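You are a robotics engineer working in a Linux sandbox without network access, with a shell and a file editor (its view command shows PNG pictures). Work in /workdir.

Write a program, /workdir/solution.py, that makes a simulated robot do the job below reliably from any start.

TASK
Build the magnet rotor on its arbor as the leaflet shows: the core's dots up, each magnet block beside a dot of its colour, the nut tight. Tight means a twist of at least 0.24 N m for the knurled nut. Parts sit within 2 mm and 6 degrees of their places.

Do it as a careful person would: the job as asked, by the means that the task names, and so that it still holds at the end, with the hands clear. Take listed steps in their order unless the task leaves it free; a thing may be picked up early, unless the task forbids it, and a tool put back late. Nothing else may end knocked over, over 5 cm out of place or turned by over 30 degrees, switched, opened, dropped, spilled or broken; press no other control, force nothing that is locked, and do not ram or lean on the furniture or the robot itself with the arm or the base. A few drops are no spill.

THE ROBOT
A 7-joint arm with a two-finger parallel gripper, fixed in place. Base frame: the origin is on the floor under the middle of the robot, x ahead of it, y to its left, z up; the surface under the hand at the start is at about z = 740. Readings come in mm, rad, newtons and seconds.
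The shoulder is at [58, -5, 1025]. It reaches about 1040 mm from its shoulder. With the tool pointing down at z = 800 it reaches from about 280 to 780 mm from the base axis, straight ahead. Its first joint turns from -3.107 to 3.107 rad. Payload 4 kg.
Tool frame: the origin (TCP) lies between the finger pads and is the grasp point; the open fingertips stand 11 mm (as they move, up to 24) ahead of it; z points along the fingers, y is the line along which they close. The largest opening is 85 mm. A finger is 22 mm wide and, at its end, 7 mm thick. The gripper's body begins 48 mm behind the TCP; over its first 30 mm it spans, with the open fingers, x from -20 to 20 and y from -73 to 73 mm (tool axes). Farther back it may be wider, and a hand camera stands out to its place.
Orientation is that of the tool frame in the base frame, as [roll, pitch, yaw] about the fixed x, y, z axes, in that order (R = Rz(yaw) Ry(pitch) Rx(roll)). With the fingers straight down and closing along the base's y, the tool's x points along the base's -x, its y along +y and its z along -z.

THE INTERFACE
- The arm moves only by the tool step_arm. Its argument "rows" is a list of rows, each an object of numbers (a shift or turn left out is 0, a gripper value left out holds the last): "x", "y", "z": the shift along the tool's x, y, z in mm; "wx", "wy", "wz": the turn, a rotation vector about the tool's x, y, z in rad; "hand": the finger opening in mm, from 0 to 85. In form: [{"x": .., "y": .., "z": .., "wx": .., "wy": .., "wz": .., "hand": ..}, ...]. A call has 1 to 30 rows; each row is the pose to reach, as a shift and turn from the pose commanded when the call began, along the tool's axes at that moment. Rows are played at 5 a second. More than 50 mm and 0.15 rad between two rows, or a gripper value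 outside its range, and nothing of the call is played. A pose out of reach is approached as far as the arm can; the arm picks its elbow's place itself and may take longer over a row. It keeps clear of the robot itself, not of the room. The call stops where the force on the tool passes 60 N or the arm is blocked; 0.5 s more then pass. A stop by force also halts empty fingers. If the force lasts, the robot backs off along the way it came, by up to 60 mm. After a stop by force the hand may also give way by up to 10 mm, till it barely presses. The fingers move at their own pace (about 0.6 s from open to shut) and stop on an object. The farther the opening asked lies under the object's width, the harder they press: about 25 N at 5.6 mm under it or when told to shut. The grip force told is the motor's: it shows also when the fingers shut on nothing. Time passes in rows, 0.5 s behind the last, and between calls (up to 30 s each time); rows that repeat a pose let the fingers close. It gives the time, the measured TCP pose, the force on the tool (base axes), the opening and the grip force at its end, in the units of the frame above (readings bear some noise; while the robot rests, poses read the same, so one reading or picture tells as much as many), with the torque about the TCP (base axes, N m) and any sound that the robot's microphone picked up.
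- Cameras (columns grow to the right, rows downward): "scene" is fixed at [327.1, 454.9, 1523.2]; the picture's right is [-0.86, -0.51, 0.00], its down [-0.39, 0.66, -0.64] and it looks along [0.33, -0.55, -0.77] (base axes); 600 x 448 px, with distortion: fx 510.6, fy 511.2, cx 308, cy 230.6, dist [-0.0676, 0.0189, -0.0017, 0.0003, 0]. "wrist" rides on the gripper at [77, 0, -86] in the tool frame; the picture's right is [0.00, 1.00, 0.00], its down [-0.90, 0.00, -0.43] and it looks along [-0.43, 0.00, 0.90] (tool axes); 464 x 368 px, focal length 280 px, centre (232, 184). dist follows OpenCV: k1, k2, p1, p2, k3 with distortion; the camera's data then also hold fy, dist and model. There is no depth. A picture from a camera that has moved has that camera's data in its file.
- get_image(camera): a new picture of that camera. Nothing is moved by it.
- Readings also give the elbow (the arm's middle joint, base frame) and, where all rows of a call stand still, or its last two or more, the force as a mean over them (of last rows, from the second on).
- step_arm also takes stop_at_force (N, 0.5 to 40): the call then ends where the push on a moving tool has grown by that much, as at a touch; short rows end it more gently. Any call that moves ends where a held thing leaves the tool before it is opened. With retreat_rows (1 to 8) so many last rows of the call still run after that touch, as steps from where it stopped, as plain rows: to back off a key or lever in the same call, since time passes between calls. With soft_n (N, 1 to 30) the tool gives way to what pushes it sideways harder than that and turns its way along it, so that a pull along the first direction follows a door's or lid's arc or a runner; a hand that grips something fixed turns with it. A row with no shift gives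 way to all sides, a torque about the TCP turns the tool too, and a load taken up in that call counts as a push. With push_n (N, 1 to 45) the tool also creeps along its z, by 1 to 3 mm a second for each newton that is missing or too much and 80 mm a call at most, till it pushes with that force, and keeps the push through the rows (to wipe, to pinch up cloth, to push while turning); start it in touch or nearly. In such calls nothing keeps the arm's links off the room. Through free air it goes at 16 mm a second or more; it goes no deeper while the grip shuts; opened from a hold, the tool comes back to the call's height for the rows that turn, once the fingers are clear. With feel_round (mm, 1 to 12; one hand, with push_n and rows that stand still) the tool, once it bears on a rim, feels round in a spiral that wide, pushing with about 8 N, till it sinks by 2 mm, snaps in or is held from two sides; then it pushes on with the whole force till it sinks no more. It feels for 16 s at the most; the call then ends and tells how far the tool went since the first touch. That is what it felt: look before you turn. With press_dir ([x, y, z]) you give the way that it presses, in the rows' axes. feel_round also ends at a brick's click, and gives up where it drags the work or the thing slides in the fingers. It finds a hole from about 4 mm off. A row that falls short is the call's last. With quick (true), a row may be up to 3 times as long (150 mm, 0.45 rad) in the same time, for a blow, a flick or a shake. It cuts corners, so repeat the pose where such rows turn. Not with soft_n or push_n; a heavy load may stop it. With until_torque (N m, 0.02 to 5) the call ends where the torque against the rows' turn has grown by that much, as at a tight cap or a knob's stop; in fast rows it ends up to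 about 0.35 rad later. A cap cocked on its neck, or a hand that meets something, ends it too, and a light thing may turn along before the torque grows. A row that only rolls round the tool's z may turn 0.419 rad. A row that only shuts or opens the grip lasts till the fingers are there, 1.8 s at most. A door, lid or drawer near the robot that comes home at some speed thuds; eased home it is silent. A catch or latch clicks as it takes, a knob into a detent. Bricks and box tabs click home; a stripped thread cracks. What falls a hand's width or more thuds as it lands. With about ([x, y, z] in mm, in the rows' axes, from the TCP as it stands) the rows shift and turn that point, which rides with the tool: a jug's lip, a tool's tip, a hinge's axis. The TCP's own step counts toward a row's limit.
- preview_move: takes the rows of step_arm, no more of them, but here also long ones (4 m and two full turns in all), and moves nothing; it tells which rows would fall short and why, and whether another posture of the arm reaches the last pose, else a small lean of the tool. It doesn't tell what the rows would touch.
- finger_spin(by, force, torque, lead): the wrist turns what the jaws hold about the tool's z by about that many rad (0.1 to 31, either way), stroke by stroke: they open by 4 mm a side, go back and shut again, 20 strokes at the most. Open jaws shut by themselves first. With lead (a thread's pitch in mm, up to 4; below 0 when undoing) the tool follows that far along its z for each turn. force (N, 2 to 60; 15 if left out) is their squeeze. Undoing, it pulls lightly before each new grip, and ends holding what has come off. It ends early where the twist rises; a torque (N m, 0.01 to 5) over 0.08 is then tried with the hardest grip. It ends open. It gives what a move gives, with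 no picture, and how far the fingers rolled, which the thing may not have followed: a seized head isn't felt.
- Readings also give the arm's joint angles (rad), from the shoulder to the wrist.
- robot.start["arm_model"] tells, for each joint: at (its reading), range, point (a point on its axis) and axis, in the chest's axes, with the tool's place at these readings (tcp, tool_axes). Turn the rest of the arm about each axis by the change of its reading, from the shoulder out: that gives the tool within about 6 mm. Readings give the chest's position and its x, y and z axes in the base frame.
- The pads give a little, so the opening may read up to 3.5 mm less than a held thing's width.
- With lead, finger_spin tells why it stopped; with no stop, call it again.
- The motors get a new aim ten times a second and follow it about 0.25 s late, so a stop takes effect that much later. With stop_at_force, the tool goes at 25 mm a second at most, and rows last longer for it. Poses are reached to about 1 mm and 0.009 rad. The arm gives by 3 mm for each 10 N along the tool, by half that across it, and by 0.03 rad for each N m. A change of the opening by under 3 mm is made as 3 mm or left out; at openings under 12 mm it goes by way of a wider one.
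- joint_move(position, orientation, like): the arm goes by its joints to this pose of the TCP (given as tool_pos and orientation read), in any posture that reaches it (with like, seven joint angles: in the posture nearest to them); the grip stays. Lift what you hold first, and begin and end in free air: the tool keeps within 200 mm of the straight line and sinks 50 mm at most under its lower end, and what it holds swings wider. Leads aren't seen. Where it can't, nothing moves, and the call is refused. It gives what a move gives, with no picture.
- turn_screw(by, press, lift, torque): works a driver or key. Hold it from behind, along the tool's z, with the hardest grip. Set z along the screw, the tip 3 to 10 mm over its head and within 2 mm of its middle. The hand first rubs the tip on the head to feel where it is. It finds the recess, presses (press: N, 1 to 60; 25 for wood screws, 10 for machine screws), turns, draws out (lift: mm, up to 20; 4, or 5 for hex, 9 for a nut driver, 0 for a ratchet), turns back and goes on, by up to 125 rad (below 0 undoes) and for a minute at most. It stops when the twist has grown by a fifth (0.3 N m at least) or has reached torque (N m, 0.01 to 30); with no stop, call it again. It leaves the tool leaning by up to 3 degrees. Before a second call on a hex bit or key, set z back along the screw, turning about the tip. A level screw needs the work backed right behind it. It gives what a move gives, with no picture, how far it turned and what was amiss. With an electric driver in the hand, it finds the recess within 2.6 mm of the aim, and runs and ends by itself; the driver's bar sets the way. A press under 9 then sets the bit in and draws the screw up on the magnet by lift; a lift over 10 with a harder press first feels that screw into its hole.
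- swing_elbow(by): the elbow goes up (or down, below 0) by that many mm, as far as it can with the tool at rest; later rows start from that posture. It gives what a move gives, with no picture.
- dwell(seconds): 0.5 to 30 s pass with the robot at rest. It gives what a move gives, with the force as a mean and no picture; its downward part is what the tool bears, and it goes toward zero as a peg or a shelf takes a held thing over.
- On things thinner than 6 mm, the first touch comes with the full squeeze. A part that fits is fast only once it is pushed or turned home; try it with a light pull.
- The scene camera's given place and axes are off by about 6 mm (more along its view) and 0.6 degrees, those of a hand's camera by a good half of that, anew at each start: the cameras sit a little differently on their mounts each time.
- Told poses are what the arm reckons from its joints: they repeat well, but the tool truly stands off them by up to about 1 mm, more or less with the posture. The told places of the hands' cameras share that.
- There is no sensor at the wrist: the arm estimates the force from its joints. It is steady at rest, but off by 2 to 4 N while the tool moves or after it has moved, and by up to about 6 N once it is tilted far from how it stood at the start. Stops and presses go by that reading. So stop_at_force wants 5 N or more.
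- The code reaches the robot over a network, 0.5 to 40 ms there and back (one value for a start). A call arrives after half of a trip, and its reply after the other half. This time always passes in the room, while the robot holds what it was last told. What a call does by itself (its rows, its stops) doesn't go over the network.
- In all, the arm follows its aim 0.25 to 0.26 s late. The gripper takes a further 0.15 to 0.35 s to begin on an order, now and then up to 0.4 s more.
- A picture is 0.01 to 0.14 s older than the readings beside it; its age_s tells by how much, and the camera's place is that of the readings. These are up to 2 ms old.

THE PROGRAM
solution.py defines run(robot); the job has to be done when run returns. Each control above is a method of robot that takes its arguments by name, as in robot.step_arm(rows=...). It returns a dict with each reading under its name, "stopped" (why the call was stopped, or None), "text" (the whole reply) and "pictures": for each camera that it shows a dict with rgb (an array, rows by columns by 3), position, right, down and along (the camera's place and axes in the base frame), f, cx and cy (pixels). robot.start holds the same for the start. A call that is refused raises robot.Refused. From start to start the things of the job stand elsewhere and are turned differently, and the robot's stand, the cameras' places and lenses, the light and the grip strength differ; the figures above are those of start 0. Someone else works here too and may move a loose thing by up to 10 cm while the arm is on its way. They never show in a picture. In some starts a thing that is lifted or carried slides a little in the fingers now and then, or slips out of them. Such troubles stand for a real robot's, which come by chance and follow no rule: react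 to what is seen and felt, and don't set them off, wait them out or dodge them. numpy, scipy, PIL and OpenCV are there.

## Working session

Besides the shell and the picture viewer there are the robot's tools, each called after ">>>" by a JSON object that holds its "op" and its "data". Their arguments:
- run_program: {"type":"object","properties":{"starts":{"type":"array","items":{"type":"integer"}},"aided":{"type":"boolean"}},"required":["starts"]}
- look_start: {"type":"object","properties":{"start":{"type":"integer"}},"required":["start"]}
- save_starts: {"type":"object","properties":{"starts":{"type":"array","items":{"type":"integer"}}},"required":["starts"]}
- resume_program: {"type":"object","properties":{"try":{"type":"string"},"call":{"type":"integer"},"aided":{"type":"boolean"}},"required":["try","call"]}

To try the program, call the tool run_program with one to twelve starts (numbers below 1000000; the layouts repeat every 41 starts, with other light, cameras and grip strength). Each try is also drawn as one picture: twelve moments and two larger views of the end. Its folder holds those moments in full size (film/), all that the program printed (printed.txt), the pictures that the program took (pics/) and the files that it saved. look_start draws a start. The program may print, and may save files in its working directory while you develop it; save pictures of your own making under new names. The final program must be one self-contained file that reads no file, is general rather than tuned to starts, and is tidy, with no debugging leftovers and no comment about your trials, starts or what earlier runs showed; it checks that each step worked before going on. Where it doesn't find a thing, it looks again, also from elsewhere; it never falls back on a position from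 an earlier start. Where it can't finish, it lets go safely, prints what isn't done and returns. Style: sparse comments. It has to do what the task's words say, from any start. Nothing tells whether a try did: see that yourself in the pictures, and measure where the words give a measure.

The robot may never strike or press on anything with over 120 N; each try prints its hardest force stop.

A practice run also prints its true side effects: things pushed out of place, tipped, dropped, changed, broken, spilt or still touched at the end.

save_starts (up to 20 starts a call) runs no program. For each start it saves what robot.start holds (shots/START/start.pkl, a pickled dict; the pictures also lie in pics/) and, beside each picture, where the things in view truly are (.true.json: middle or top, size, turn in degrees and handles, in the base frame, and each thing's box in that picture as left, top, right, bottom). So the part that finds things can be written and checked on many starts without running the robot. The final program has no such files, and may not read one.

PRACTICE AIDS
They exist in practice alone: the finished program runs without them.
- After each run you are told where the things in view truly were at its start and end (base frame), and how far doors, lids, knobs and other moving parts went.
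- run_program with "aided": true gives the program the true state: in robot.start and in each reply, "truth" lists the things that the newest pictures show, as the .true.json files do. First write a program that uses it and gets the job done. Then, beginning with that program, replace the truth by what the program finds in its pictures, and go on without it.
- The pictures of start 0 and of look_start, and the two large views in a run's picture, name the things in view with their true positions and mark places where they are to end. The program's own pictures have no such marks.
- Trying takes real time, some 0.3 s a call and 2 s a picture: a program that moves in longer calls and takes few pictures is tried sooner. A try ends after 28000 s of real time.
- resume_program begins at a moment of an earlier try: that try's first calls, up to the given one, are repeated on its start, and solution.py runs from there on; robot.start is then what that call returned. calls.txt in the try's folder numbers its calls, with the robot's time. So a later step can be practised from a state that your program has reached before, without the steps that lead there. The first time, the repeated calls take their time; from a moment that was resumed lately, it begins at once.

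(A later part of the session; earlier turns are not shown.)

```bash
cd /workdir; ls -la . src src_v1 dev; cat mk.sh; wc -l src/*.py
```

```text
.:
total 112
drwxr-xr-x  9 agent agent  4096 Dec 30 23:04 .
drwxr-xr-x 22 root  root   4096 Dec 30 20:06 ..
drwxr-xr-x  2 agent agent  4096 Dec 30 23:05 dev
-rwxr-xr-x  1 agent agent   252 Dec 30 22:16 mk.sh
drwxr-xr-x  2 agent agent  4096 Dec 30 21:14 pics
drwxr-xr-x 27 agent agent  4096 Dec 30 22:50 runs
drwxr-xr-x 42 agent agent  4096 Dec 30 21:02 shots
-rw-r--r--  1 agent agent 72577 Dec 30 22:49 solution.py
drwxr-xr-x  2 agent agent  4096 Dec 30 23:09 src
drwxr-xr-x  2 agent agent  4096 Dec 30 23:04 src_v1
drwxr-xr-x  3 agent agent  4096 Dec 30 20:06 start0

dev:
total 582436
drwxr-xr-x 2 agent agent      4096 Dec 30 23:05 .
drwxr-xr-x 9 agent agent      4096 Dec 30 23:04 ..
-rw-r--r-- 1 agent agent      2348 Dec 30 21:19 base.py
-rw-r--r-- 1 agent agent       248 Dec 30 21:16 cal4.npy
-rw-r--r-- 1 agent agent       696 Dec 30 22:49 calls.py
-rw-r--r-- 1 agent agent      1245 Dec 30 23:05 ev1.py
-rw-r--r-- 1 agent agent      1534 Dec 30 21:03 ex1.py
-rw-r--r-- 1 agent agent      2139 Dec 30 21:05 ex2.py
-rw-r--r-- 1 agent agent      1437 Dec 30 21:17 ex3.py
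-rw-r--r-- 1 agent agent      2529 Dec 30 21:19 ex4.py
-rw-r--r-- 1 agent agent      2894 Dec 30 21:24 ex5.py
-rw-r--r-- 1 agent agent      3071 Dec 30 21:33 ex6.py
-rw-r--r-- 1 agent agent      1807 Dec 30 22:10 ex7.py
-rw-r--r-- 1 agent agent      2613 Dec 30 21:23 fit1.py
-rw-r--r-- 1 agent agent      3278 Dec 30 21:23 fit2.py
-rw-r--r-- 1 agent agent      1811 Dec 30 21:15 geo.py
-rw-r--r-- 1 agent agent      4066 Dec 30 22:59 hook.py
-rw-r--r-- 1 agent agent      1107 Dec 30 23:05 ins.py
-rw-r--r-- 1 agent agent      9613 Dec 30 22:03 layouts.pkl
-rw-r--r-- 1 agent agent      1740 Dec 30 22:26 lib.py
-rw-r--r-- 1 agent agent       605 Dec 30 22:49 logs.py
-rw-r--r-- 1 agent agent      1548 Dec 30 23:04 meta.py
-rw-r--r-- 1 agent agent      1293 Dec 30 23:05 mkset.py
-rw-r--r-- 1 agent agent       910 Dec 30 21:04 mont.py
-rw-r--r-- 1 agent agent       256 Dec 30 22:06 mount0.npy
-rw-r--r-- 1 agent agent       256 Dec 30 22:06 mount4.npy
-rw-r--r-- 1 agent agent       949 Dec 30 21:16 ov2.py
-rw-r--r-- 1 agent agent       726 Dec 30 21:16 ov3.py
-rw-r--r-- 1 agent agent      1945 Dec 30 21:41 ov4.py
-rw-r--r-- 1 agent agent       921 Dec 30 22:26 pics.py
-rw-r--r-- 1 agent agent       830 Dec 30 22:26 replay.py
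-rw-r--r-- 1 agent agent 596230492 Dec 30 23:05 set1.pkl
-rw-r--r-- 1 agent agent      1441 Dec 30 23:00 slides.py
-rw-r--r-- 1 agent agent       546 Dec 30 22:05 t1.py
-rw-r--r-- 1 agent agent      1389 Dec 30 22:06 t2.py
-rw-r--r-- 1 agent agent      1387 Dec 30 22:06 t3.py
-rw-r--r-- 1 agent agent      1115 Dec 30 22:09 t4.py
-rw-r--r-- 1 agent agent       953 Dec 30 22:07 t5.py
-rw-r--r-- 1 agent agent      1794 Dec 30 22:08 t6.py
-rw-r--r-- 1 agent agent      2142 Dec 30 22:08 t7.py
-rw-r--r-- 1 agent agent      1694 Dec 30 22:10 t8.py
-rw-r--r-- 1 agent agent      1506 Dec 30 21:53 t_scene.py

src:
total 100
drwxr-xr-x 2 agent agent  4096 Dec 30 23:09 .
drwxr-xr-x 9 agent agent  4096 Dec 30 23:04 ..
-rw-r--r-- 1 agent agent  4011 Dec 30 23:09 a_geometry.py
-rw-r--r-- 1 agent agent 17065 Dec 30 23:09 b_vision.py
-rw-r--r-- 1 agent agent 15258 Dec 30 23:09 c_search.py
-rw-r--r-- 1 agent agent  2337 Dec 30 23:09 d_eye.py
-rw-r--r-- 1 agent agent  2847 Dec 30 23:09 e_arm.py
-rw-r--r-- 1 agent agent  4616 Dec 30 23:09 f_reach.py
-rw-r--r-- 1 agent agent 13975 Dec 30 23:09 g_bench.py
-rw-r--r-- 1 agent agent 19085 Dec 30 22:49 h_job.py

src_v1:
total 84
drwxr-xr-x 2 agent agent  4096 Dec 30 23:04 .
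drwxr-xr-x 9 agent agent  4096 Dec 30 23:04 ..
-rw-r--r-- 1 agent agent  3696 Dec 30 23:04 a_geometry.py
-rw-r--r-- 1 agent agent 15540 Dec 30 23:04 b_vision.py
-rw-r--r-- 1 agent agent 11894 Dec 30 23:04 c_search.py
-rw-r--r-- 1 agent agent  2359 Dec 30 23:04 d_eye.py
-rw-r--r-- 1 agent agent  2721 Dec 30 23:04 e_arm.py
-rw-r--r-- 1 agent agent  3962 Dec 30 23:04 f_reach.py
-rw-r--r-- 1 agent agent  9540 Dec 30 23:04 g_bench.py
-rw-r--r-- 1 agent agent 19085 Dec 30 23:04 h_job.py
#!/bin/bash
cd /workdir
if [ "$1" = final ]; then cat src/*.py > solution.py; else cat src/*.py dev/hook.py $1 > solution.py; fi
python3 -c "import ast;ast.parse(open('/workdir/solution.py').read())"; python3 -m pyflakes solution.py 2>/dev/null | head
  143 src/a_geometry.py
  349 src/b_vision.py
  294 src/c_search.py
   51 src/d_eye.py
   67 src/e_arm.py
   98 src/f_reach.py
  260 src/g_bench.py
  409 src/h_job.py
 1671 total
```

```bash
cd /workdir; cat src/a_geometry.py src/b_vision.py
```

```text
"""Builds the magnet rotor: end ring, core, red blocks, blue blocks, end ring, nut."""
import copy
import itertools
from collections import namedtuple

import cv2
import numpy as np
from numpy.linalg import inv, norm
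from scipy.ndimage import gaussian_filter1d, maximum_filter1d
from scipy.spatial import ConvexHull
from scipy.spatial.transform import Rotation

# Lengths are in mm. A part's frame lies in its middle, z along its axis, x toward its keyway.
TABLE_GUESS = 740.0
RADIUS = {'ring': 28.0, 'core': 29.0, 'nut': 15.4}
BORE = {'ring': 7.65, 'core': 7.95, 'nut': 6.6}
WIDTH = {'ring': 55.0, 'core': 58.0, 'nut': 31.0, 'red': 14.0, 'blue': 14.0}
HEIGHT = {'ring': 8.0, 'core': 30.0, 'nut': 12.0, 'red': 30.0, 'blue': 30.0}
BLOCK = np.array([2.5, 7.0, 15.0])
COLOURS = ('red', 'blue')
SLOT_RADIUS, DOT_RADIUS = 22.2, 15.4
SLOT_ANGLES = np.pi / 8 + np.pi / 4 * np.arange(8)
# Heights on the arbor, above the table.
PLATE_TOP, SHOULDER, KEY_TOP, STUD_TOP = 10.0, 40.0, 82.0, 100.0
CORE_TOP = SHOULDER + HEIGHT['ring'] + HEIGHT['core']
TRAY_FLOOR, TRAY_TOP = 4.0, 14.0
# The leaflet faces its own +x; its origin is the middle of its front edge.
LEAFLET = np.array([[x, y, z] for x, z in ((0, 0), (-143, 265), (-193, 0)) for y in (-210, 210)], float)
NUT_PITCH, NUT_TORQUE = 1.0, 0.45

X, Y, Z = np.eye(3)


class Trouble(Exception):
    """A step did not work."""


class Missing(Trouble):
    """A part was searched for in vain."""


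def rotation(vector):
    return cv2.Rodrigues(np.asarray(vector, float))[0]


def rotation_vector(matrix):
    return Rotation.from_matrix(matrix[:3, :3]).as_rotvec()


def pose(position=(0, 0, 0), turn=(0, 0, 0)):
    result = np.eye(4)
    result[:3, :3] = turn if np.ndim(turn) == 2 else rotation(turn)
    result[:3, 3] = position
    return result


def upright(position, yaw=0.0):
    return pose(position, Z * yaw)


def shifted(frame, shift):
    return pose(frame[:3, 3] + shift, frame[:3, :3])


def nudged(frame, step, axes=np.eye(3)):
    """The frame shifted by step[:3] and turned about its origin by step[3:6], both along axes."""
    return pose(frame[:3, 3] + axes @ step[:3], rotation(axes @ step[3:6]) @ frame[:3, :3])


def offset(start, end):
    """The step with which nudged() leads from start to end."""
    return np.r_[end[:3, 3] - start[:3, 3], rotation_vector(end @ inv(start))]


def apply(frame, points):
    return np.asarray(points, float) @ np.swapaxes(frame[..., :3, :3], -1, -2) + (
        frame[:3, 3] if frame.ndim == 2 else frame[..., None, :3, 3])


def heading(vector):
    return float(np.arctan2(vector[1], vector[0]))


def yaw_of(frame):
    return heading(frame[:3, 0])


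def tilt_of(frame):
    return float(np.arccos(np.clip(frame[2, 2], -1, 1)))


def stands(frame):
    return tilt_of(frame) < 0.06


def apart(a, b):
    """The level distance between two frames."""
    return float(norm(a[:2, 3] - b[:2, 3]))


def wrap(angle):
    return (angle + np.pi) % (2 * np.pi) - np.pi


def unit(vectors):
    return vectors / np.maximum(norm(vectors, axis=-1, keepdims=True), 1e-9)


def spokes(angles):
    angles = np.asarray(angles, float)
    return np.stack([np.cos(angles), np.sin(angles), np.zeros_like(angles)], -1)


def around(count):
    return np.arange(count) * 2 * np.pi / count


def both_ways(limit, step):
    count = int(round(limit / step))
    return np.arange(-count, count + 1) * step


def cylinder(radius, bottom, top):
    return np.concatenate([radius * spokes(around(16)) + Z * z for z in (bottom, top)])


def corners(*spans):
    return np.array(list(itertools.product(*spans)), float)


def hull_of(kind):
    if kind in COLOURS:
        return corners(*[(-h, h) for h in BLOCK])
    return cylinder(RADIUS[kind], -HEIGHT[kind] / 2, HEIGHT[kind] / 2)


def slot_colour(slot):
    return COLOURS[slot % 2]


def fingertip(gap):
    """How far the fingertips stand ahead of the TCP at this opening."""
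    return float(np.interp(gap, [14, 30, 42, 55, 70, 85], [24.2, 23.4, 22.1, 19.9, 16.3, 10.8]))


# ---------------------------------------------------------------- pictures

GREY = np.array([1, 1, 1]) / 3
BRASS = np.array([1, 0.15, -0.95])
TINT = {'red': np.array([1, -0.5, -0.5]), 'blue': np.array([-0.8, -0.2, 1])}
ANY = np.zeros(3)


def sample(image, uv):
    flat = np.clip(uv, -1e4, 1e4).reshape(-1, 2).astype(np.float32)
    count = len(flat)
    flat = np.concatenate([flat, np.zeros((-count % 1024, 2), np.float32)]).reshape(-1, 1024, 2)
    values = cv2.remap(image, flat, None, cv2.INTER_LINEAR, borderMode=cv2.BORDER_REPLICATE)
    return values.reshape((-1,) + image.shape[2:])[:count].reshape(uv.shape[:-1] + image.shape[2:])


class View:
    """A white-balanced pinhole picture with its camera's pose and a mask of what is covered."""

    def __init__(self, picture):
        rgb = np.asarray(picture['rgb'], np.float32)
        self.f, self.centre = picture['f'], np.array([picture['cx'], picture['cy']], float)
        if picture.get('dist') is not None:
            lens, ideal = [np.array([[self.f, 0, self.centre[0]], [0, fy, self.centre[1]], [0, 0, 1]])
                           for fy in (picture.get('fy', self.f), self.f)]
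            maps = cv2.initUndistortRectifyMap(lens, np.asarray(picture['dist'], float), None, ideal,
                                               rgb.shape[1::-1], cv2.CV_32FC1)
            rgb = cv2.remap(rgb, *maps, cv2.INTER_LINEAR, borderMode=cv2.BORDER_REPLICATE)
        some = rgb[::4, ::4].reshape(-1, 3)
        plain = some[(some.min(1) > 60) & (some.max(1) < 250) & (np.ptp(some, axis=1) < 0.3 * some.max(1))]
        cast = np.median(plain / plain.mean(1, keepdims=True), 0) if len(plain) > 200 else np.ones(3)
        self.rgb = (rgb / cast).astype(np.float32)
        axes = np.column_stack([picture['right'], picture['down'], picture['along']])
        self.pose = pose(picture['position'], Rotation.from_matrix(axes).as_matrix())
        self.open = np.zeros(rgb.shape[:2], np.float32)
        self.open[3:-3, 3:-3] = 1
        self.frame = self.open.copy()
        self.tool = None

    def pixels(self, points):
        """Where points given in the camera's frame appear."""
        return points[..., :2] / np.maximum(points[..., 2:], 1.0) * self.f + self.centre

    def project(self, points):
        return self.pixels(apply(inv(self.pose), points))

    def at_height(self, uv, z):
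        ray = self.pose[:3, :3] @ np.append((uv - self.centre) / self.f, 1)
        return self.pose[:3, 3] + ray * (z - self.pose[2, 3]) / min(ray[2], -1e-3)

    def shape(self, points):
        """The mask of the convex body with these corners."""
        uv = np.clip(self.project(points), -5000, 5000).round().astype(np.int32)
        return cv2.fillConvexPoly(np.zeros(self.open.shape, np.uint8), cv2.convexHull(uv), 1)

    def without(self, bodies, margin=2):
        """This view with the convex bodies masked out."""
        view = copy.copy(self)
        for body in bodies:
            view.open = view.open * (1 - cv2.dilate(self.shape(body), np.ones((2 * margin + 1,) * 2, np.uint8)))
        return view

    def sees(self, points):
        return sample(self.open, self.project(points)) > 0.99

    def from_above(self, centre, half, step):
        """The picture as it falls on the level plane through centre: colours, mask and points."""
        span = np.arange(-half, half + step / 2, step)
        points = centre + np.stack([*np.meshgrid(span, span), np.zeros((len(span),) * 2)], -1)
        uv = self.project(points)
        return sample(self.rgb, uv), (sample(self.open, uv) > 0.99).astype(np.float32), points


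# ---------------------------------------------------------------- outlines of the parts

# Points on edges, the edges' directions, the side on which a colour channel is higher, that channel.
Outline = namedtuple('Outline', 'points along rising channel')


def outline(points, along, rising, channel, keep=True):
    fields = [np.broadcast_to(np.asarray(field, float), np.shape(points))
              for field in (points, along, rising, channel)]
    keep = np.broadcast_to(keep, len(points))
    return Outline(*[field[keep] for field in fields])


def joined(outlines):
    return Outline(*map(np.concatenate, zip(*outlines)))


def placed(frame, edge):
    turn = frame[:3, :3].T
    return Outline(apply(frame, edge.points), edge.along @ turn, edge.rising @ turn, edge.channel)


def circle(centre, radius, angles, outward, channel, keep=True):
    radial = spokes(angles)
    return outline(centre + radius * radial, np.cross(Z, radial), outward * radial, channel, keep)


def line(start, end, count, rising, channel):
    return outline(np.linspace(start, end, count), unit(np.subtract(end, start)), rising, channel)


def rectangle(half_x, half_y, counts, inset, outward, channel):
    sides = []
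    for s in (1, -1):
        sides += [line([s * half_x, inset - half_y, 0], [s * half_x, half_y - inset, 0], counts[1],
                       outward * s * X, channel),
                  line([inset - half_x, s * half_y, 0], [half_x - inset, s * half_y, 0], counts[0],
                       outward * s * Y, channel)]
    return joined(sides)


def wall_shown(eye, radius, height, angles):
    """The apparent height of a cylinder's wall at these angles, as an angle; below 0 where it faces away."""
    sight = eye - radius * spokes(angles)
    return height * np.sum(sight * spokes(angles), 1) / np.sum(sight ** 2, 1)


def keyway(top, channel):
    return joined([line([8.2, s * 2.1, top], [9.4, s * 2.1, top], 4, s * Y, channel) for s in (1, -1)]
                  + [line([10.1, -1.2, top], [10.1, 1.2, top], 4, X, channel)])


def plain_ring_outline(eye):
    angles, radius = around(48), RADIUS['ring']
    wall = wall_shown(eye, radius, 8, angles)
    return joined([circle(4 * Z, radius, angles, -1, BRASS, (wall < 0.002) | (wall > 0.008)),
                   circle(-4 * Z, radius, angles, -1, BRASS, wall > 0.008),
                   circle(4 * Z, BORE['ring'], np.linspace(0.5, 2 * np.pi - 0.5, 22), 1, BRASS)])


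def ring_outline(eye):
    return joined([plain_ring_outline(eye), keyway(4, BRASS)])


def core_face(eye, filled=()):
    angles = around(40)
    parts = [circle(15 * Z, RADIUS['core'], angles, -1, GREY, wall_shown(eye, 29, 30, angles) > 0.02)]
    for slot, angle in enumerate(SLOT_ANGLES):
        parts.append(circle(15 * Z + DOT_RADIUS * spokes(angle), 2.5, around(8), -1, TINT[slot_colour(slot)]))
        if slot not in filled:
            parts.append(placed(upright(15 * Z + SLOT_RADIUS * spokes(angle), angle),
                                rectangle(2.62, 7.12, (3, 6), 1.1, 1, GREY)))
    return joined(parts)


def core_outline(eye):
    return joined([core_face(eye), keyway(15, GREY),
                   circle(15 * Z, BORE['core'], np.linspace(0.5, 2 * np.pi - 0.5, 18), 1, GREY)])


def nut_outline(eye):
    angles, radius = around(40), RADIUS['nut']
    wall, bore = wall_shown(eye, radius, 12, angles), wall_shown(eye, BORE['nut'], 12, angles)
    return joined([circle(6 * Z, radius, angles, 1, GREY, wall < 0),
                   circle(-6 * Z, radius, angles, 1, GREY, wall > 0),
                   circle(6 * Z, radius - 0.3, angles, -1, GREY, wall > 0.02),
                   circle(6 * Z, BORE['nut'], angles[::2], 1, GREY, bore[::2] < 0),
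                   circle(6 * Z, BORE['nut'], angles[::2], 1, ANY, bore[::2] > 0)])


def drum_outline(eye, kind):
    """A ring, core or nut from any side: its silhouette, and the rim and bore of the face that shows."""
    radius, half, angles = RADIUS[kind], HEIGHT[kind] / 2, around(28)
    channel = {'ring': BRASS, 'core': ANY, 'nut': -GREY}[kind]
    wall, parts = wall_shown(eye, radius, 1, angles) > 0, []
    for s in (1, -1):
        face = s * eye[2] > half
        parts += [circle(s * half * Z, radius, angles, -1, channel, wall != face),
                  circle(s * half * Z, radius, angles, -1, ANY, wall & face),
                  circle(s * half * Z, BORE[kind], angles[::2], 1, ANY, s * unit(eye)[2] > 0.5)]
        if norm(eye[:2]) > 0.7 * norm(eye):
            side = spokes(heading(eye) + s * np.arccos(min(radius / norm(eye[:2]), 1)))
            parts.append(line(radius * side + (1 - half) * Z, radius * side + (half - 1) * Z, 6, -side, channel))
    return joined(parts)


def block_outline(eye, channel=ANY, lowest=-BLOCK[2]):
    """A block's silhouette and its near edges, as far as they lie above the height lowest."""
    rounding, parts = 1.25, []
    for axis in range(3):
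        along, first, second = np.roll(np.eye(3), -axis, 0)
        for s, t in itertools.product((1, -1), repeat=2):
            faces = np.array([s * first, t * second])
            middle = faces.sum(0) * (BLOCK - rounding)
            shown = faces @ (eye - middle) > 0
            half = BLOCK[axis] - 1.5
            points = middle + np.linspace(-half, half, int(half) + 3)[:, None] * along
            outward = unit(np.cross(along, eye - middle))
            outward *= np.sign(outward @ faces.sum(0))
            if shown.sum() == 1:
                parts.append(outline(points + rounding * outward, along, -outward, channel))
            elif shown.all() and (faces @ unit(eye - middle)).min() > 0.2:
                parts.append(outline(points + rounding * unit(faces.sum(0)), along, outward, ANY))
    edge = joined(parts)
    return outline(*edge, edge.points[:, 2] > lowest - 0.5)


def plate_outline(eye):
    """The arbor's base plate and its four washers; the origin is on the table."""
    parts = []
    for angle in around(4):
        side = upright((0, 0, 0), angle)
        seen_from = apply(inv(side), eye)
        if seen_from[0] < 52:
            parts.append(placed(side, line([54.75, -46, PLATE_TOP], [54.75, 46, PLATE_TOP], 14, X, GREY)))
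        washer = np.array([45.85, 45.85, PLATE_TOP + 1.5])
        across = np.abs(spokes(around(20)) @ unit(seen_from - washer)) < 0.3
        parts.append(placed(side, circle(washer, 5.95, around(20), -1, GREY, across)))
    return joined(parts)


def pad_outline(gap):
    """The light strips on the sides of the wide open finger pads, in the tool's frame."""
    parts = []
    for s in (1, -1):
        inner, outer = s * (gap / 2 + 1.3), s * (gap / 2 + 6.6)
        parts += [line([11, inner, -24], [11, inner, 5], 14, s * Y, GREY),
                  line([11, outer, -23], [11, outer, -4], 10, -s * Y, GREY),
                  line([11, inner + 1.2 * s, -26.3], [11, outer - 1.2 * s, -26.3], 6, Z, GREY),
                  line([11, inner + s, 7.5], [11, outer - s, 7.5], 6, Z, ANY)]
    return joined(parts)


def leaflet_outline(eye):
    a, b, c, d = LEAFLET[:4]
    return joined([line(p + 0.06 * (q - p), q + 0.06 * (p - q), 12, unit(inward), GREY)
                   for p, q, inward in ((a, b, c - a), (c, d, a - c), (a, c, Y), (b, d, -Y))])


def any_outline(kind):
    return lambda eye: drum_outline(eye, kind) if kind in RADIUS else block_outline(eye, TINT[kind])


PLAIN_OUTLINES = {'ring': plain_ring_outline, 'core': core_face, 'nut': nut_outline}
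KEYED_OUTLINES = {'ring': ring_outline, 'core': core_outline, 'nut': nut_outline}


# ---------------------------------------------------------------- fitting outlines to pictures

def edge_pixels(view, frame, edge):
    """Pixels and rising normals of an outline; frame (one or many) is its pose in the camera's frame."""
    uv = view.pixels(apply(frame, edge.points))
    along = unit(view.pixels(apply(frame, edge.points + 0.2 * edge.along)) - uv)
    normal = np.stack([along[..., 1], -along[..., 0]], -1)
    side = np.sum(normal * (view.pixels(apply(frame, edge.points + 0.2 * edge.rising)) - uv), -1, keepdims=True)
    return uv, np.where(side < 0, -normal, normal)


def rise(change, channel):
    return np.where(channel.any(-1), np.sum(change * channel, -1), norm(change, axis=-1) * 0.58)


def edge_scores(view, frames, edge, width=1.2, full=20.0, held=False):
    """For each pose, how well the picture shows the outline there, from -1 to 1."""
    uv, normal = edge_pixels(view, inv(view.pose) @ np.asarray(frames), edge)
    image = cv2.GaussianBlur(view.rgb, (0, 0), max(0.3, width / 2))
    step = rise(sample(image, uv + width * normal) - sample(image, uv - width * normal), edge.channel)
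    seen = sample(view.frame if held else view.open, uv) > 0.99
    return np.sum(np.tanh(step / full) * seen, -1) / np.maximum(seen.sum(-1), 0.6 * len(edge.points))


def best_pose(view, frames, make_outline, **options):
    frames = np.asarray(frames)
    edge = make_outline(apply(inv(frames[len(frames) // 2]), view.pose[:3, 3]))
    scores = edge_scores(view, frames, edge, **options)
    return frames[scores.argmax()], scores.max()


def find_edges(view, frame, edge, reach, held):
    """Searches across an outline for the picture's edges: their pixels, normals and weights."""
    uv, normal = edge_pixels(view, frame, edge)
    steps = np.arange(-reach - 1.5, reach + 1.6, 0.5)
    along = normal[:, None, ::-1] * [1, -1]
    track = uv[:, None] + steps[:, None] * normal[:, None]
    profile = sum(sample(view.rgb, track + side * along) for side in (-0.6, 0, 0.6)) / 3
    slope = rise(2 * gaussian_filter1d(profile, 1.1, axis=1, order=1), edge.channel[:, None])
    middle, before, after = slope[:, 1:-1], slope[:, :-2], slope[:, 2:]
    peaks = (middle >= before) & (middle > after) & (np.abs(steps[1:-1]) <= reach + 0.5)
    merit = np.where(peaks, middle, 0) * np.exp(-0.5 * (steps[1:-1] / reach) ** 2)
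    row, k = np.arange(len(uv)), merit.argmax(1)
    a, b, c = before[row, k], middle[row, k], after[row, k]
    offset = steps[k + 1] + 0.25 * (a - c) / np.minimum(a - 2 * b + c, -1e-6)
    weight = np.clip((b - 1.5) / 8, 0, 1) * peaks[row, k]
    seen = sample(view.frame if held else view.open, uv) > 0.99
    return (uv + np.clip(offset, -reach - 1, reach + 1)[:, None] * normal)[seen], normal[seen], weight[seen], seen


def adjust(sightings, spread, reaches, start=None):
    """Finds the numbers x, about 0 within spread, that lay the outlines best on the pictures.

    sightings(x) lists (view, pose in the camera's frame, outline maker, held). Returns x and,
    for each sighting, the share of its outline that the picture confirms.
    """
    spread = np.append(spread, 0.2)
    x = np.zeros(len(spread)) if start is None else np.append(start, 0)
    for reach in reaches:
        marks = []
        for view, frame, make_outline, held in sightings(x[:-1]):
            edge = make_outline(inv(frame)[:3, 3])
            uv, normal, weight, seen = find_edges(view, frame, edge, reach, held)
            marks.append((edge.points[seen], uv, normal, weight))

        def misses(values):
            # The last number is how far blur moves every edge toward its dark side.
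            return np.concatenate([np.sum((view.pixels(apply(frame, points)) - uv) * normal, 1) - values[-1]
                                   for (view, frame, _, _), (points, uv, normal, _)
                                   in zip(sightings(values[:-1]), marks)])

        weights = np.concatenate([mark[3] for mark in marks])
        miss = misses(x)
        slopes = np.column_stack([(misses(x + step) - miss) * 100 for step in np.diag(spread / 100)])
        change = np.zeros(len(x))
        for tolerance in np.array([1, 0.5, 0.3, 0.2, 0.2]) * reach:
            trust = weights / (1 + ((miss + slopes @ change) / tolerance) ** 2) / 0.4 ** 2
            change = np.linalg.solve(slopes.T @ (trust[:, None] * slopes) + np.eye(len(x)),
                                     -slopes.T @ (trust * miss) - x / spread)
        x = x + change * spread
    good = np.split((np.abs(misses(x)) < 0.7) & (weights > 0.1), np.cumsum([len(mark[3]) for mark in marks])[:-1])
    return x[:-1], [share.sum() / max(len(share), 16) for share in good]


def fit(view, frame, make_outline, spread, reaches=(4, 2.5, 1.5, 1.5), axes=np.eye(3), held=False, start=None):
    """Refines one pose; gives it and the confirmed share of its outline."""
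    to_camera = inv(view.pose)
    if start is not None:
        start = np.r_[axes.T @ (start[:3, 3] - frame[:3, 3]), axes.T @ rotation_vector(start @ inv(frame))]
    step, shares = adjust(lambda x: [(view, to_camera @ nudged(frame, x, axes), make_outline, held)],
                          np.maximum(spread, 1e-4), reaches, start)
    return nudged(frame, step, axes), shares[0]


def fit_all(views, frame, make_outline, spread, reaches):
    """Refines one pose by several views; gives it and the confirmed share of its outline in each."""
    step, shares = adjust(lambda x: [(view, inv(view.pose) @ nudged(frame, x), make_outline, False) for view in views],
                          np.maximum(spread, 1e-4), reaches)
    return nudged(frame, step), shares


def poses_near(frame, xs=(0,), ys=(0,), zs=(0,), yaws=(0,)):
    turned = np.array([nudged(frame, np.r_[0, 0, 0, 0, 0, yaw]) for yaw in yaws])
    shifts = corners(xs, ys, zs)
    frames = np.repeat(turned[None], len(shifts), 0)
    frames[..., :3, 3] += shifts[:, None]
    return frames.reshape(-1, 4, 4)
```

```bash
cd /workdir; cat src/c_search.py src/d_eye.py
```

```text
# ---------------------------------------------------------------- finding things

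Sighting = namedtuple('Sighting', 'kind pose score')


def band(step, inner, outer, size=None):
    span = both_ways(size or outer, step)
    x, y = np.meshgrid(span, span)
    return ((np.hypot(x, y) >= inner) & (np.hypot(x, y) <= outer)).astype(np.float32), np.arctan2(y, x)


def band_mean(image, valid, step, inner, outer):
    """The mean of image in a ring round each pixel, and the share of that ring that is in view."""
    kernel = band(step, inner, outer)[0]
    seen = cv2.filter2D(valid, -1, kernel / kernel.sum())
    return cv2.filter2D(image * valid, -1, kernel / kernel.sum()) / np.maximum(seen, 0.05), seen


def peaks_of(score, least, distance, most=6):
    score = np.nan_to_num(score).astype(np.float32)
    found = []
    while len(found) < most and score.max() > least:
        row, column = np.unravel_index(score.argmax(), score.shape)
        found.append((row, column, float(score[row, column])))
        cv2.circle(score, (int(column), int(row)), int(distance), -1, -1)
    return found


def share_of(rgb, channel):
    return (rgb @ channel / (rgb.max(-1) + 12)).astype(np.float32)


def log_grey(rgb):
    return np.log(rgb.mean(-1) + 10).astype(np.float32)


def ring_map(rgb, valid, step):
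    red, green, blue = np.moveaxis(rgb, -1, 0)
    brass = np.clip((np.minimum(red, 1.6 * green) - blue) / (red + 12) / 0.35, 0, 1)
    inside, seen = band_mean(brass, valid, step, 11, 25)
    return (inside - band_mean(brass, valid, step, 32, 40)[0]
            - 0.25 * band_mean(brass, valid, step, 0, 5)[0]) * (seen > 0.55), None


def core_map(rgb, valid, step):
    """The strength and turn of the pattern of alternating red and blue dots."""
    tint = share_of(rgb, np.array([1, 0, -1]))
    tint = (tint - band_mean(tint, valid, step, 0, 20)[0]) * valid
    kernel, angle = band(step, 12, 19)
    kernel /= kernel.sum()
    wave = sum(part * cv2.filter2D(tint, -1, (kernel * f(4 * angle)).astype(np.float32))
               for part, f in ((1, np.cos), (1j, np.sin)))
    power = np.sqrt(np.maximum(cv2.filter2D(tint ** 2, -1, kernel), 0))
    return 2 * np.abs(wave) / (power + 0.02), np.angle(wave) / 4 - SLOT_ANGLES[0]


def dark_map(rgb, valid, step, inside, outside):
    grey = log_grey(rgb)
    dark, seen = band_mean(grey, valid, step, *inside)
    light, seen_around = band_mean(grey, valid, step, *outside)
    uneven = np.sqrt(np.maximum(band_mean(grey ** 2, valid, step, *outside)[0] - light ** 2, 0))
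    coloured = band_mean((np.ptp(rgb, axis=-1) / (rgb.max(-1) + 30)).astype(np.float32), valid, step, *inside)[0]
    return (np.minimum(light - dark, 1.6) - uneven - 2 * np.maximum(coloured - 0.15, 0)) * (
        (seen > 0.7) & (seen_around > 0.4))


def nut_map(rgb, valid, step):
    return dark_map(rgb, valid, step, (0, 14), (23, 30)), None


def fallen_core_map(rgb, valid, step):
    return dark_map(rgb, valid, step, (0, 30), (55, 65)), None


SPOTTERS = [('core', core_map, 0.85, 30), ('ring', ring_map, 0.4, 7), ('nut', nut_map, 0.7, 7),
            ('core', fallen_core_map, 0.3, 20)]


def spot_parts(view, spotter, centre, half, step=1.5):
    """Places where a ring, core or nut seems to stand at the level of centre."""
    kind, finder, least, level = spotter
    rgb, valid, points = view.from_above(centre + Z * level, half, step)
    score, turn = finder(rgb, valid, step)
    return [Sighting(kind, upright(points[row, column] + Z * (HEIGHT[kind] / 2 - level),
                                   0 if turn is None else turn[row, column]), value)
            for row, column, value in peaks_of(score, least, 40 / step)]


def colour_mask(view, colour):
    red, green, blue = np.moveaxis(view.rgb, -1, 0)
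    if colour == 'red':
        return (red - np.maximum(green, blue) > 0.33 * red + 6) & (green - blue < 0.25 * (red - blue))
    return blue - np.maximum(red, 0.9 * green) > 0.25 * blue + 6


def spot_blocks(view, colour, z):
    """Patches of this colour that have about a block's size, as places at height z."""
    mask = (colour_mask(view, colour) * view.open).astype(np.uint8)
    _, _, stats, middles = cv2.connectedComponentsWithStats(mask)
    found = []
    for area, uv in zip(stats[1:, cv2.CC_STAT_AREA], middles[1:]):
        point = view.at_height(uv, z)
        size = area * (norm(point - view.pose[:3, 3]) / view.f) ** 2
        if area >= 6 and 45 < size < 1100 and norm(point[:2]) < 1100:
            found.append(Sighting(colour, upright(point), size))
    return found


def spot_plates(view, table):
    """Likely poses of the arbor's plate, up to quarter turns, the best first."""
    step = 4.0
    rgb, valid, points = view.from_above(np.array([0, 0, table + PLATE_TOP]), 1000, step)
    score = dark_map(rgb, valid, step, (0, 52), (80, 96)) * (np.abs(norm(points[..., :2], axis=-1) - 600) < 330)
    found = []
    for row, column, _ in peaks_of(score, 0.05, 70 / step, 8):
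        frame = upright(points[row, column] - Z * PLATE_TOP)
        scale = view.f / norm(view.pose[:3, 3] - frame[:3, 3])
        frame, _ = best_pose(view, poses_near(frame, both_ways(24, 3), both_ways(24, 3), yaws=both_ways(0.78, 0.078)),
                             plate_outline, width=max(1.5, 3 * scale), full=40)
        frame, _ = fit(view, frame, plate_outline, [5, 5, 5, 0, 0, 0.1], (2 + 4 * scale, 3, 2, 1.5))
        found.append(Sighting('plate', frame, best_pose(view, [frame], plate_outline, width=1.5, full=30)[1]))
    return sorted((s for s in found if s.score > 0.3), key=lambda s: -s.score)


def spot_leaflet(view, centre):
    """The pose of the leaflet near centre and how well its white face shows there."""
    light = cv2.morphologyEx(np.log(view.rgb.min(-1) + 10), cv2.MORPH_CLOSE, np.ones((9, 9), np.uint8))
    light = cv2.GaussianBlur(light, (0, 0), 2)
    edge = leaflet_outline(None)
    points = np.stack([edge.points[::2] + side * 16 * edge.rising[::2] for side in (1, -1)])

    def best_of(frames):
        frames = frames[np.sum(frames[:, :3, :3] @ [0.88, 0, 0.47] * (view.pose[:3, 3] - frames[:, :3, 3]), 1) > 0]
        inside, outside = [view.pixels(apply(inv(view.pose) @ frames, side)) for side in points]
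        seen = sample(view.frame, inside) * sample(view.frame, outside)
        score = np.mean(seen * np.tanh((sample(light, inside) - sample(light, outside)) / 0.2), 1)
        return frames[score.argmax()], score.max()

    coarse = [best_of(poses_near(upright(centre), both_ways(500, 20), both_ways(500, 20), yaws=yaws))
              for yaws in around(48).reshape(6, 8).T]
    frame, score = max((best_of(poses_near(frame, both_ways(20, 5), both_ways(20, 5), yaws=both_ways(0.1, 0.02)))
                        for frame, _ in coarse), key=lambda found: found[1])
    return fit(view, frame, leaflet_outline, [15, 15, 4, 0, 0, 0.05], (6, 4, 3, 2))[0], score


def key_direction(views, plate):
    """The yaw of the plate's side that bears the label, toward which the key faces."""
    shaft = apply(plate, np.r_[cylinder(24, PLATE_TOP, SHOULDER), cylinder(11, SHOULDER, STUD_TOP + 2)])
    label = corners(np.linspace(37, 47, 8), np.linspace(-26, 26, 50), [PLATE_TOP])
    lettering = [[] for _ in range(4)]
    for view in views:
        free = view.without([shaft], 0).open
        for side, angle in zip(lettering, around(4)):
            uv = view.project(apply(plate @ upright((0, 0, 0), angle), label))
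            grey = log_grey(sample(view.rgb, uv))[sample(free, uv) > 0.99]
            if len(grey) > 0.3 * len(label):
                side.append(np.percentile(grey, 92) - np.percentile(grey, 30))
    return yaw_of(plate) + around(4)[np.argmax([np.median(side or [0]) for side in lettering])]


def turn_to_keyway(view, kind, frame, held=False):
    """The part's pose turned so that x points to the keyway."""
    turns, channel = (around(240), BRASS) if kind == 'ring' else (around(4), GREY)
    frames = np.array([frame @ upright((0, 0, 0), turn) for turn in turns])
    top = HEIGHT[kind] / 2
    notch, solid = corners((8.3, 9.0), (-1.2, 0, 1.2), [top]), corners((8.3, 9.0), (-3.6, 3.6), [top])
    notch, solid = [(sample(view.rgb, view.pixels(apply(inv(view.pose) @ frames, points))) @ channel).mean(1)
                    for points in (notch, solid)]
    scores = edge_scores(view, frames, keyway(top, channel), 1.0, 60, held) + (solid - notch) / (solid.mean() + 10)
    return frames[scores.argmax()]


def measure_part(view, kind, guess):
    """The exact pose of a ring, core or nut that stands about at guess, or None."""
    shape = PLAIN_OUTLINES[kind]
    frame, _ = best_pose(view, poses_near(guess, both_ways(5, 1), both_ways(5, 1)), shape, width=2)
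    frame, share = fit(view, frame, shape, [3, 3, 0.5, 0.003, 0.003, 0.1 * (kind == 'core')])
    if kind != 'nut':
        frame, share = fit(view, turn_to_keyway(view, kind, frame), KEYED_OUTLINES[kind],
                           [1, 1, 0.5, 0.003, 0.003, 0.05], (2, 1.5, 1.5))
    return frame if share > (0.45 if kind == 'nut' else 0.55) else None


def shows_colour(view, colour, frame):
    """Whether the picture has this colour where a block in this pose would show its upper end."""
    points = apply(frame, corners((-1, 1), (-4, 0, 4), (3, 7, 11)))
    return sample(colour_mask(view, colour).astype(np.float32), view.project(points)).mean() > 0.3


def measure_block(view, colour, guess, lowest, turn=None):
    """The exact pose of a block that stands about at guess and is seen down to lowest, or None."""
    scale = view.f / norm(view.pose[:3, 3] - guess[:3, 3])
    rough = [best_pose(view, poses_near(guess, both_ways(3.5, 0.7), both_ways(3.5, 0.7), yaws=[yaw]),
                       lambda eye: block_outline(eye, TINT[colour], lowest), width=max(1.2, 0.7 * scale), full=50)
             for yaw in ([0] if turn else around(48)[:24])]
    frame, share = fit(view, max(rough, key=lambda found: found[1])[0], lambda eye: block_outline(eye, ANY, lowest),
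                       [2, 2, 0.2, 0.004, 0.004, turn or 0.1], (2.5, 2, 1.5, 1.5))
    return frame if share > 0.55 and shows_colour(view, colour, frame) else None


def confirm(view, kind, frame):
    """The pose of a part, a little refined, if it is still there; else None."""
    shape = KEYED_OUTLINES[kind] if kind in RADIUS and stands(frame) else any_outline(kind)
    frame, share = fit(view, frame, shape, [1, 1, 0.3, 0.005, 0.005, 0.02], (3, 2, 1.5, 1.5))
    there = share > 0.3 if kind in RADIUS else share > 0.15 and shows_colour(view, kind, frame)
    return frame if there else None


def measure_on_shaft(view, kind, plate, lowest):
    """The pose of a ring, core or nut that sits on the arbor at this height or above, or None."""
    shape, heights = PLAIN_OUTLINES[kind], np.arange(lowest - 2, STUD_TOP + HEIGHT[kind] / 2 + 2, 0.7)
    yaws = both_ways(np.pi / 4, 0.05) if kind == 'core' else [0]
    frame, _ = best_pose(view, poses_near(plate, zs=heights, yaws=yaws), shape, width=1.5)
    frame, share = fit(view, frame, shape, [0.3, 0.3, 2, 0.01, 0.01, 0.05 * (kind == 'core')], (3, 2, 1.5, 1.5))
    return frame if share > 0.5 else None


def slot_pose(core, slot):
    """The pose of a block that sits in this slot."""
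    return core @ upright(SLOT_RADIUS * spokes(SLOT_ANGLES[slot]), SLOT_ANGLES[slot])


def block_level(view, core, slot):
    """How far the block in this slot stands above the core's face; None if the slot is empty."""
    frames = poses_near(slot_pose(core, slot) @ upright(BLOCK[2] * Z), zs=np.arange(-1, 30, 0.5))
    tint = TINT[slot_colour(slot)]
    inside = corners((-1.2, 0, 1.2), np.linspace(-5, 5, 5), [0])
    filled = share_of(sample(view.rgb, view.pixels(apply(inv(view.pose) @ frames, inside))), tint).mean(1) > 0.2
    scores = edge_scores(view, frames, rectangle(2.1, 6.6, (4, 8), 1, -1, tint), 1.0, 60) * filled
    return float(frames[scores.argmax(), 2, 3] - core[2, 3] - BLOCK[2]) if scores.max() > 0.25 else None


def measure_held(view, kind, grip):
    """The pose in the tool's frame of a part that was gripped at grip and may have slid a little, or None."""
    shape = KEYED_OUTLINES.get(kind, any_outline(kind))
    spread = [1.5, 0.3, 1.5, 0.006, 0.01, 0.03] if kind in RADIUS else [0.3, 0.2, 0.1, 0.006, 0.012, 0.01]
    for reaches in (4, 2.5, 1.5, 1.5), (12, 8, 5, 3, 2, 1.5):
        frame, share = fit(view, view.tool @ grip, shape, spread, reaches, view.tool[:3, :3], held=True)
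        if share > (0.5 if kind in RADIUS else 0.35):
            return inv(view.tool) @ frame
        spread = [4, 0.3, 4, 0.01, 0.15, 0.05]
    return None


# ---------------------------------------------------------------- parts that have fallen

def attitudes(kind):
    """Turns that cover the ways in which a part may lie."""
    if kind in COLOURS:
        tilts, rolls = ((0, 1), (0.5, 9), (0.9, 14), (1.25, 18), (np.pi / 2, 24)), around(12)[:6]
    else:
        tilts, rolls = ((0, 1), (0.2, 7), (0.42, 12), (0.7, 16), (np.pi / 2, 32)), [0]
    return [rotation(Z * yaw) @ rotation(Y * tilt) @ rotation(Z * roll) for tilt, count in tilts
            for yaw in around(count) if tilt < 1.5 or yaw < 3.1 for roll in rolls]


def colour_centre(views, colour, near):
    """The point, within a hand's width of near, at which most views show this colour; or None."""
    points = near + corners(both_ways(60, 2), both_ways(60, 2), np.arange(2, STUD_TOP, 2))
    votes = sum(sample(cv2.GaussianBlur(colour_mask(view, colour) * view.open, (0, 0), 6), view.project(points))
                for view in views)
    return points[votes.argmax()] if votes.max() > 0.6 else None


def dot_pattern(views, core):
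    """The strength and phase, as a complex number, of the dots on the face toward the core's +z."""
    angles = around(64)
    points = apply(core, HEIGHT['core'] / 2 * Z + DOT_RADIUS * spokes(angles))
    tints = [share_of(sample(view.rgb, view.project(points)), np.array([1, 0, -1]))
             for view in views if apply(inv(core), view.pose[:3, 3])[2] > 40]
    return np.mean(np.array(tints) * np.exp(4j * angles)) if tints else 0.04


def locate(views, kind, places):
    """The pose of a part that lies in any way with its middle (a block) or foot at one of the places, or None."""
    shape, rough = any_outline(kind), []
    for turn in attitudes(kind):
        frames = np.repeat(pose(turn=turn)[None], len(places), 0)
        frames[:, :3, 3] = places + (kind in RADIUS) * Z * (hull_of(kind) @ turn[2]).max()
        middle = pose(frames[:, :3, 3].mean(0), turn)
        scores = sum(edge_scores(view, frames, shape(apply(inv(middle), view.pose[:3, 3])), 2.5, 40) for view in views)
        rough.append((frames[scores.argmax()], scores.max()))
    fits = [fit_all(views, frame, shape, [4, 4, 4, 0.2, 0.2, 0.2], (5, 4, 3, 2, 1.5, 1.5))
            for frame, _ in sorted(rough, key=lambda found: -found[1])[:10]]
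    frame, shares = max(fits, key=lambda found: sum(found[1]))
    if sorted(shares)[-2] < 0.5:
        return None
    sides = [frame, frame @ pose(turn=np.pi * X)]
    if kind != 'core':
        return min(sides, key=tilt_of)
    frame = max(sides, key=lambda side: abs(dot_pattern(views, side)))
    return frame @ upright((0, 0, 0), np.angle(dot_pattern(views, frame)) / 4 - SLOT_ANGLES[0])


# ---------------------------------------------------------------- the hand's camera

MOUNT = pose([77, 0, -86], rotation(-0.445 * Y) @ rotation(np.pi / 2 * Z))
MOUNT_SPREAD = np.array([3, 3, 5, 0.008, 0.008, 0.008])


def finger_bodies(gap):
    """Corners of convex bodies that hold the fingers and the palm, in the tool's frame."""
    tip, half = fingertip(gap) - 3, gap / 2
    bodies = [corners((-20, 28), (-45, 45), (-85, -64))]
    for s in (1, -1):
        bodies += [corners((-11, 11), (s * half, s * (half + 8)), (tip, tip - 37)),
                   np.r_[corners((-13, 13), (s * (half + 2), s * (half + 14)), [tip - 22]),
                         corners((-19, 19), (s * 8, s * 76), [-70])]]
    return bodies


def rough_mount(view, gap):
    """The camera's place on the hand, as the open finger pads show it."""
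    span = both_ways(12, 1.0)
    tool, _ = best_pose(view, poses_near(view.pose @ inv(MOUNT), span, span, span), lambda eye: pad_outline(gap),
                        held=True)
    return inv(tool) @ view.pose


def calibrate(views, gap, plate):
    """Finds how the camera sits on the hand, and the arbor's pose, from views of plate and finger pads."""
    def sightings(x):
        to_camera = inv(nudged(MOUNT, x[:6], MOUNT[:3, :3]))
        return ([(view, to_camera @ inv(view.tool) @ nudged(plate, x[6:]), plate_outline, False) for view in views]
                + [(view, to_camera, lambda eye: pad_outline(gap), True) for view in views[:2]])

    start = np.r_[(inv(MOUNT) @ inv(views[0].tool) @ views[0].pose)[:3, 3], np.zeros(9)]
    x, shares = adjust(sightings, np.r_[MOUNT_SPREAD, 10, 10, 3, 0.002, 0.002, 0.05], (5, 4, 3, 2, 1.5, 1.5), start)
    return nudged(MOUNT, x[:6], MOUNT[:3, :3]), nudged(plate, x[6:]), shares[:len(views)]


class Eye:
    def __init__(self):
        self.mount, self.biases = MOUNT, []

    def view(self, picture, tool, gap):
        # The camera's told axes are finer than the tool's, but off by a constant turn.
        view = View(picture)
        hand = view.pose @ inv(MOUNT)
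        self.biases.append(rotation_vector(hand @ inv(tool)))
        view.tool = pose(tool[:3, 3], rotation(-np.mean(self.biases, 0)) @ hand[:3, :3])
        view.pose = view.tool @ self.mount
        return view.without([apply(view.tool, body) for body in finger_bodies(gap)], 3)
```

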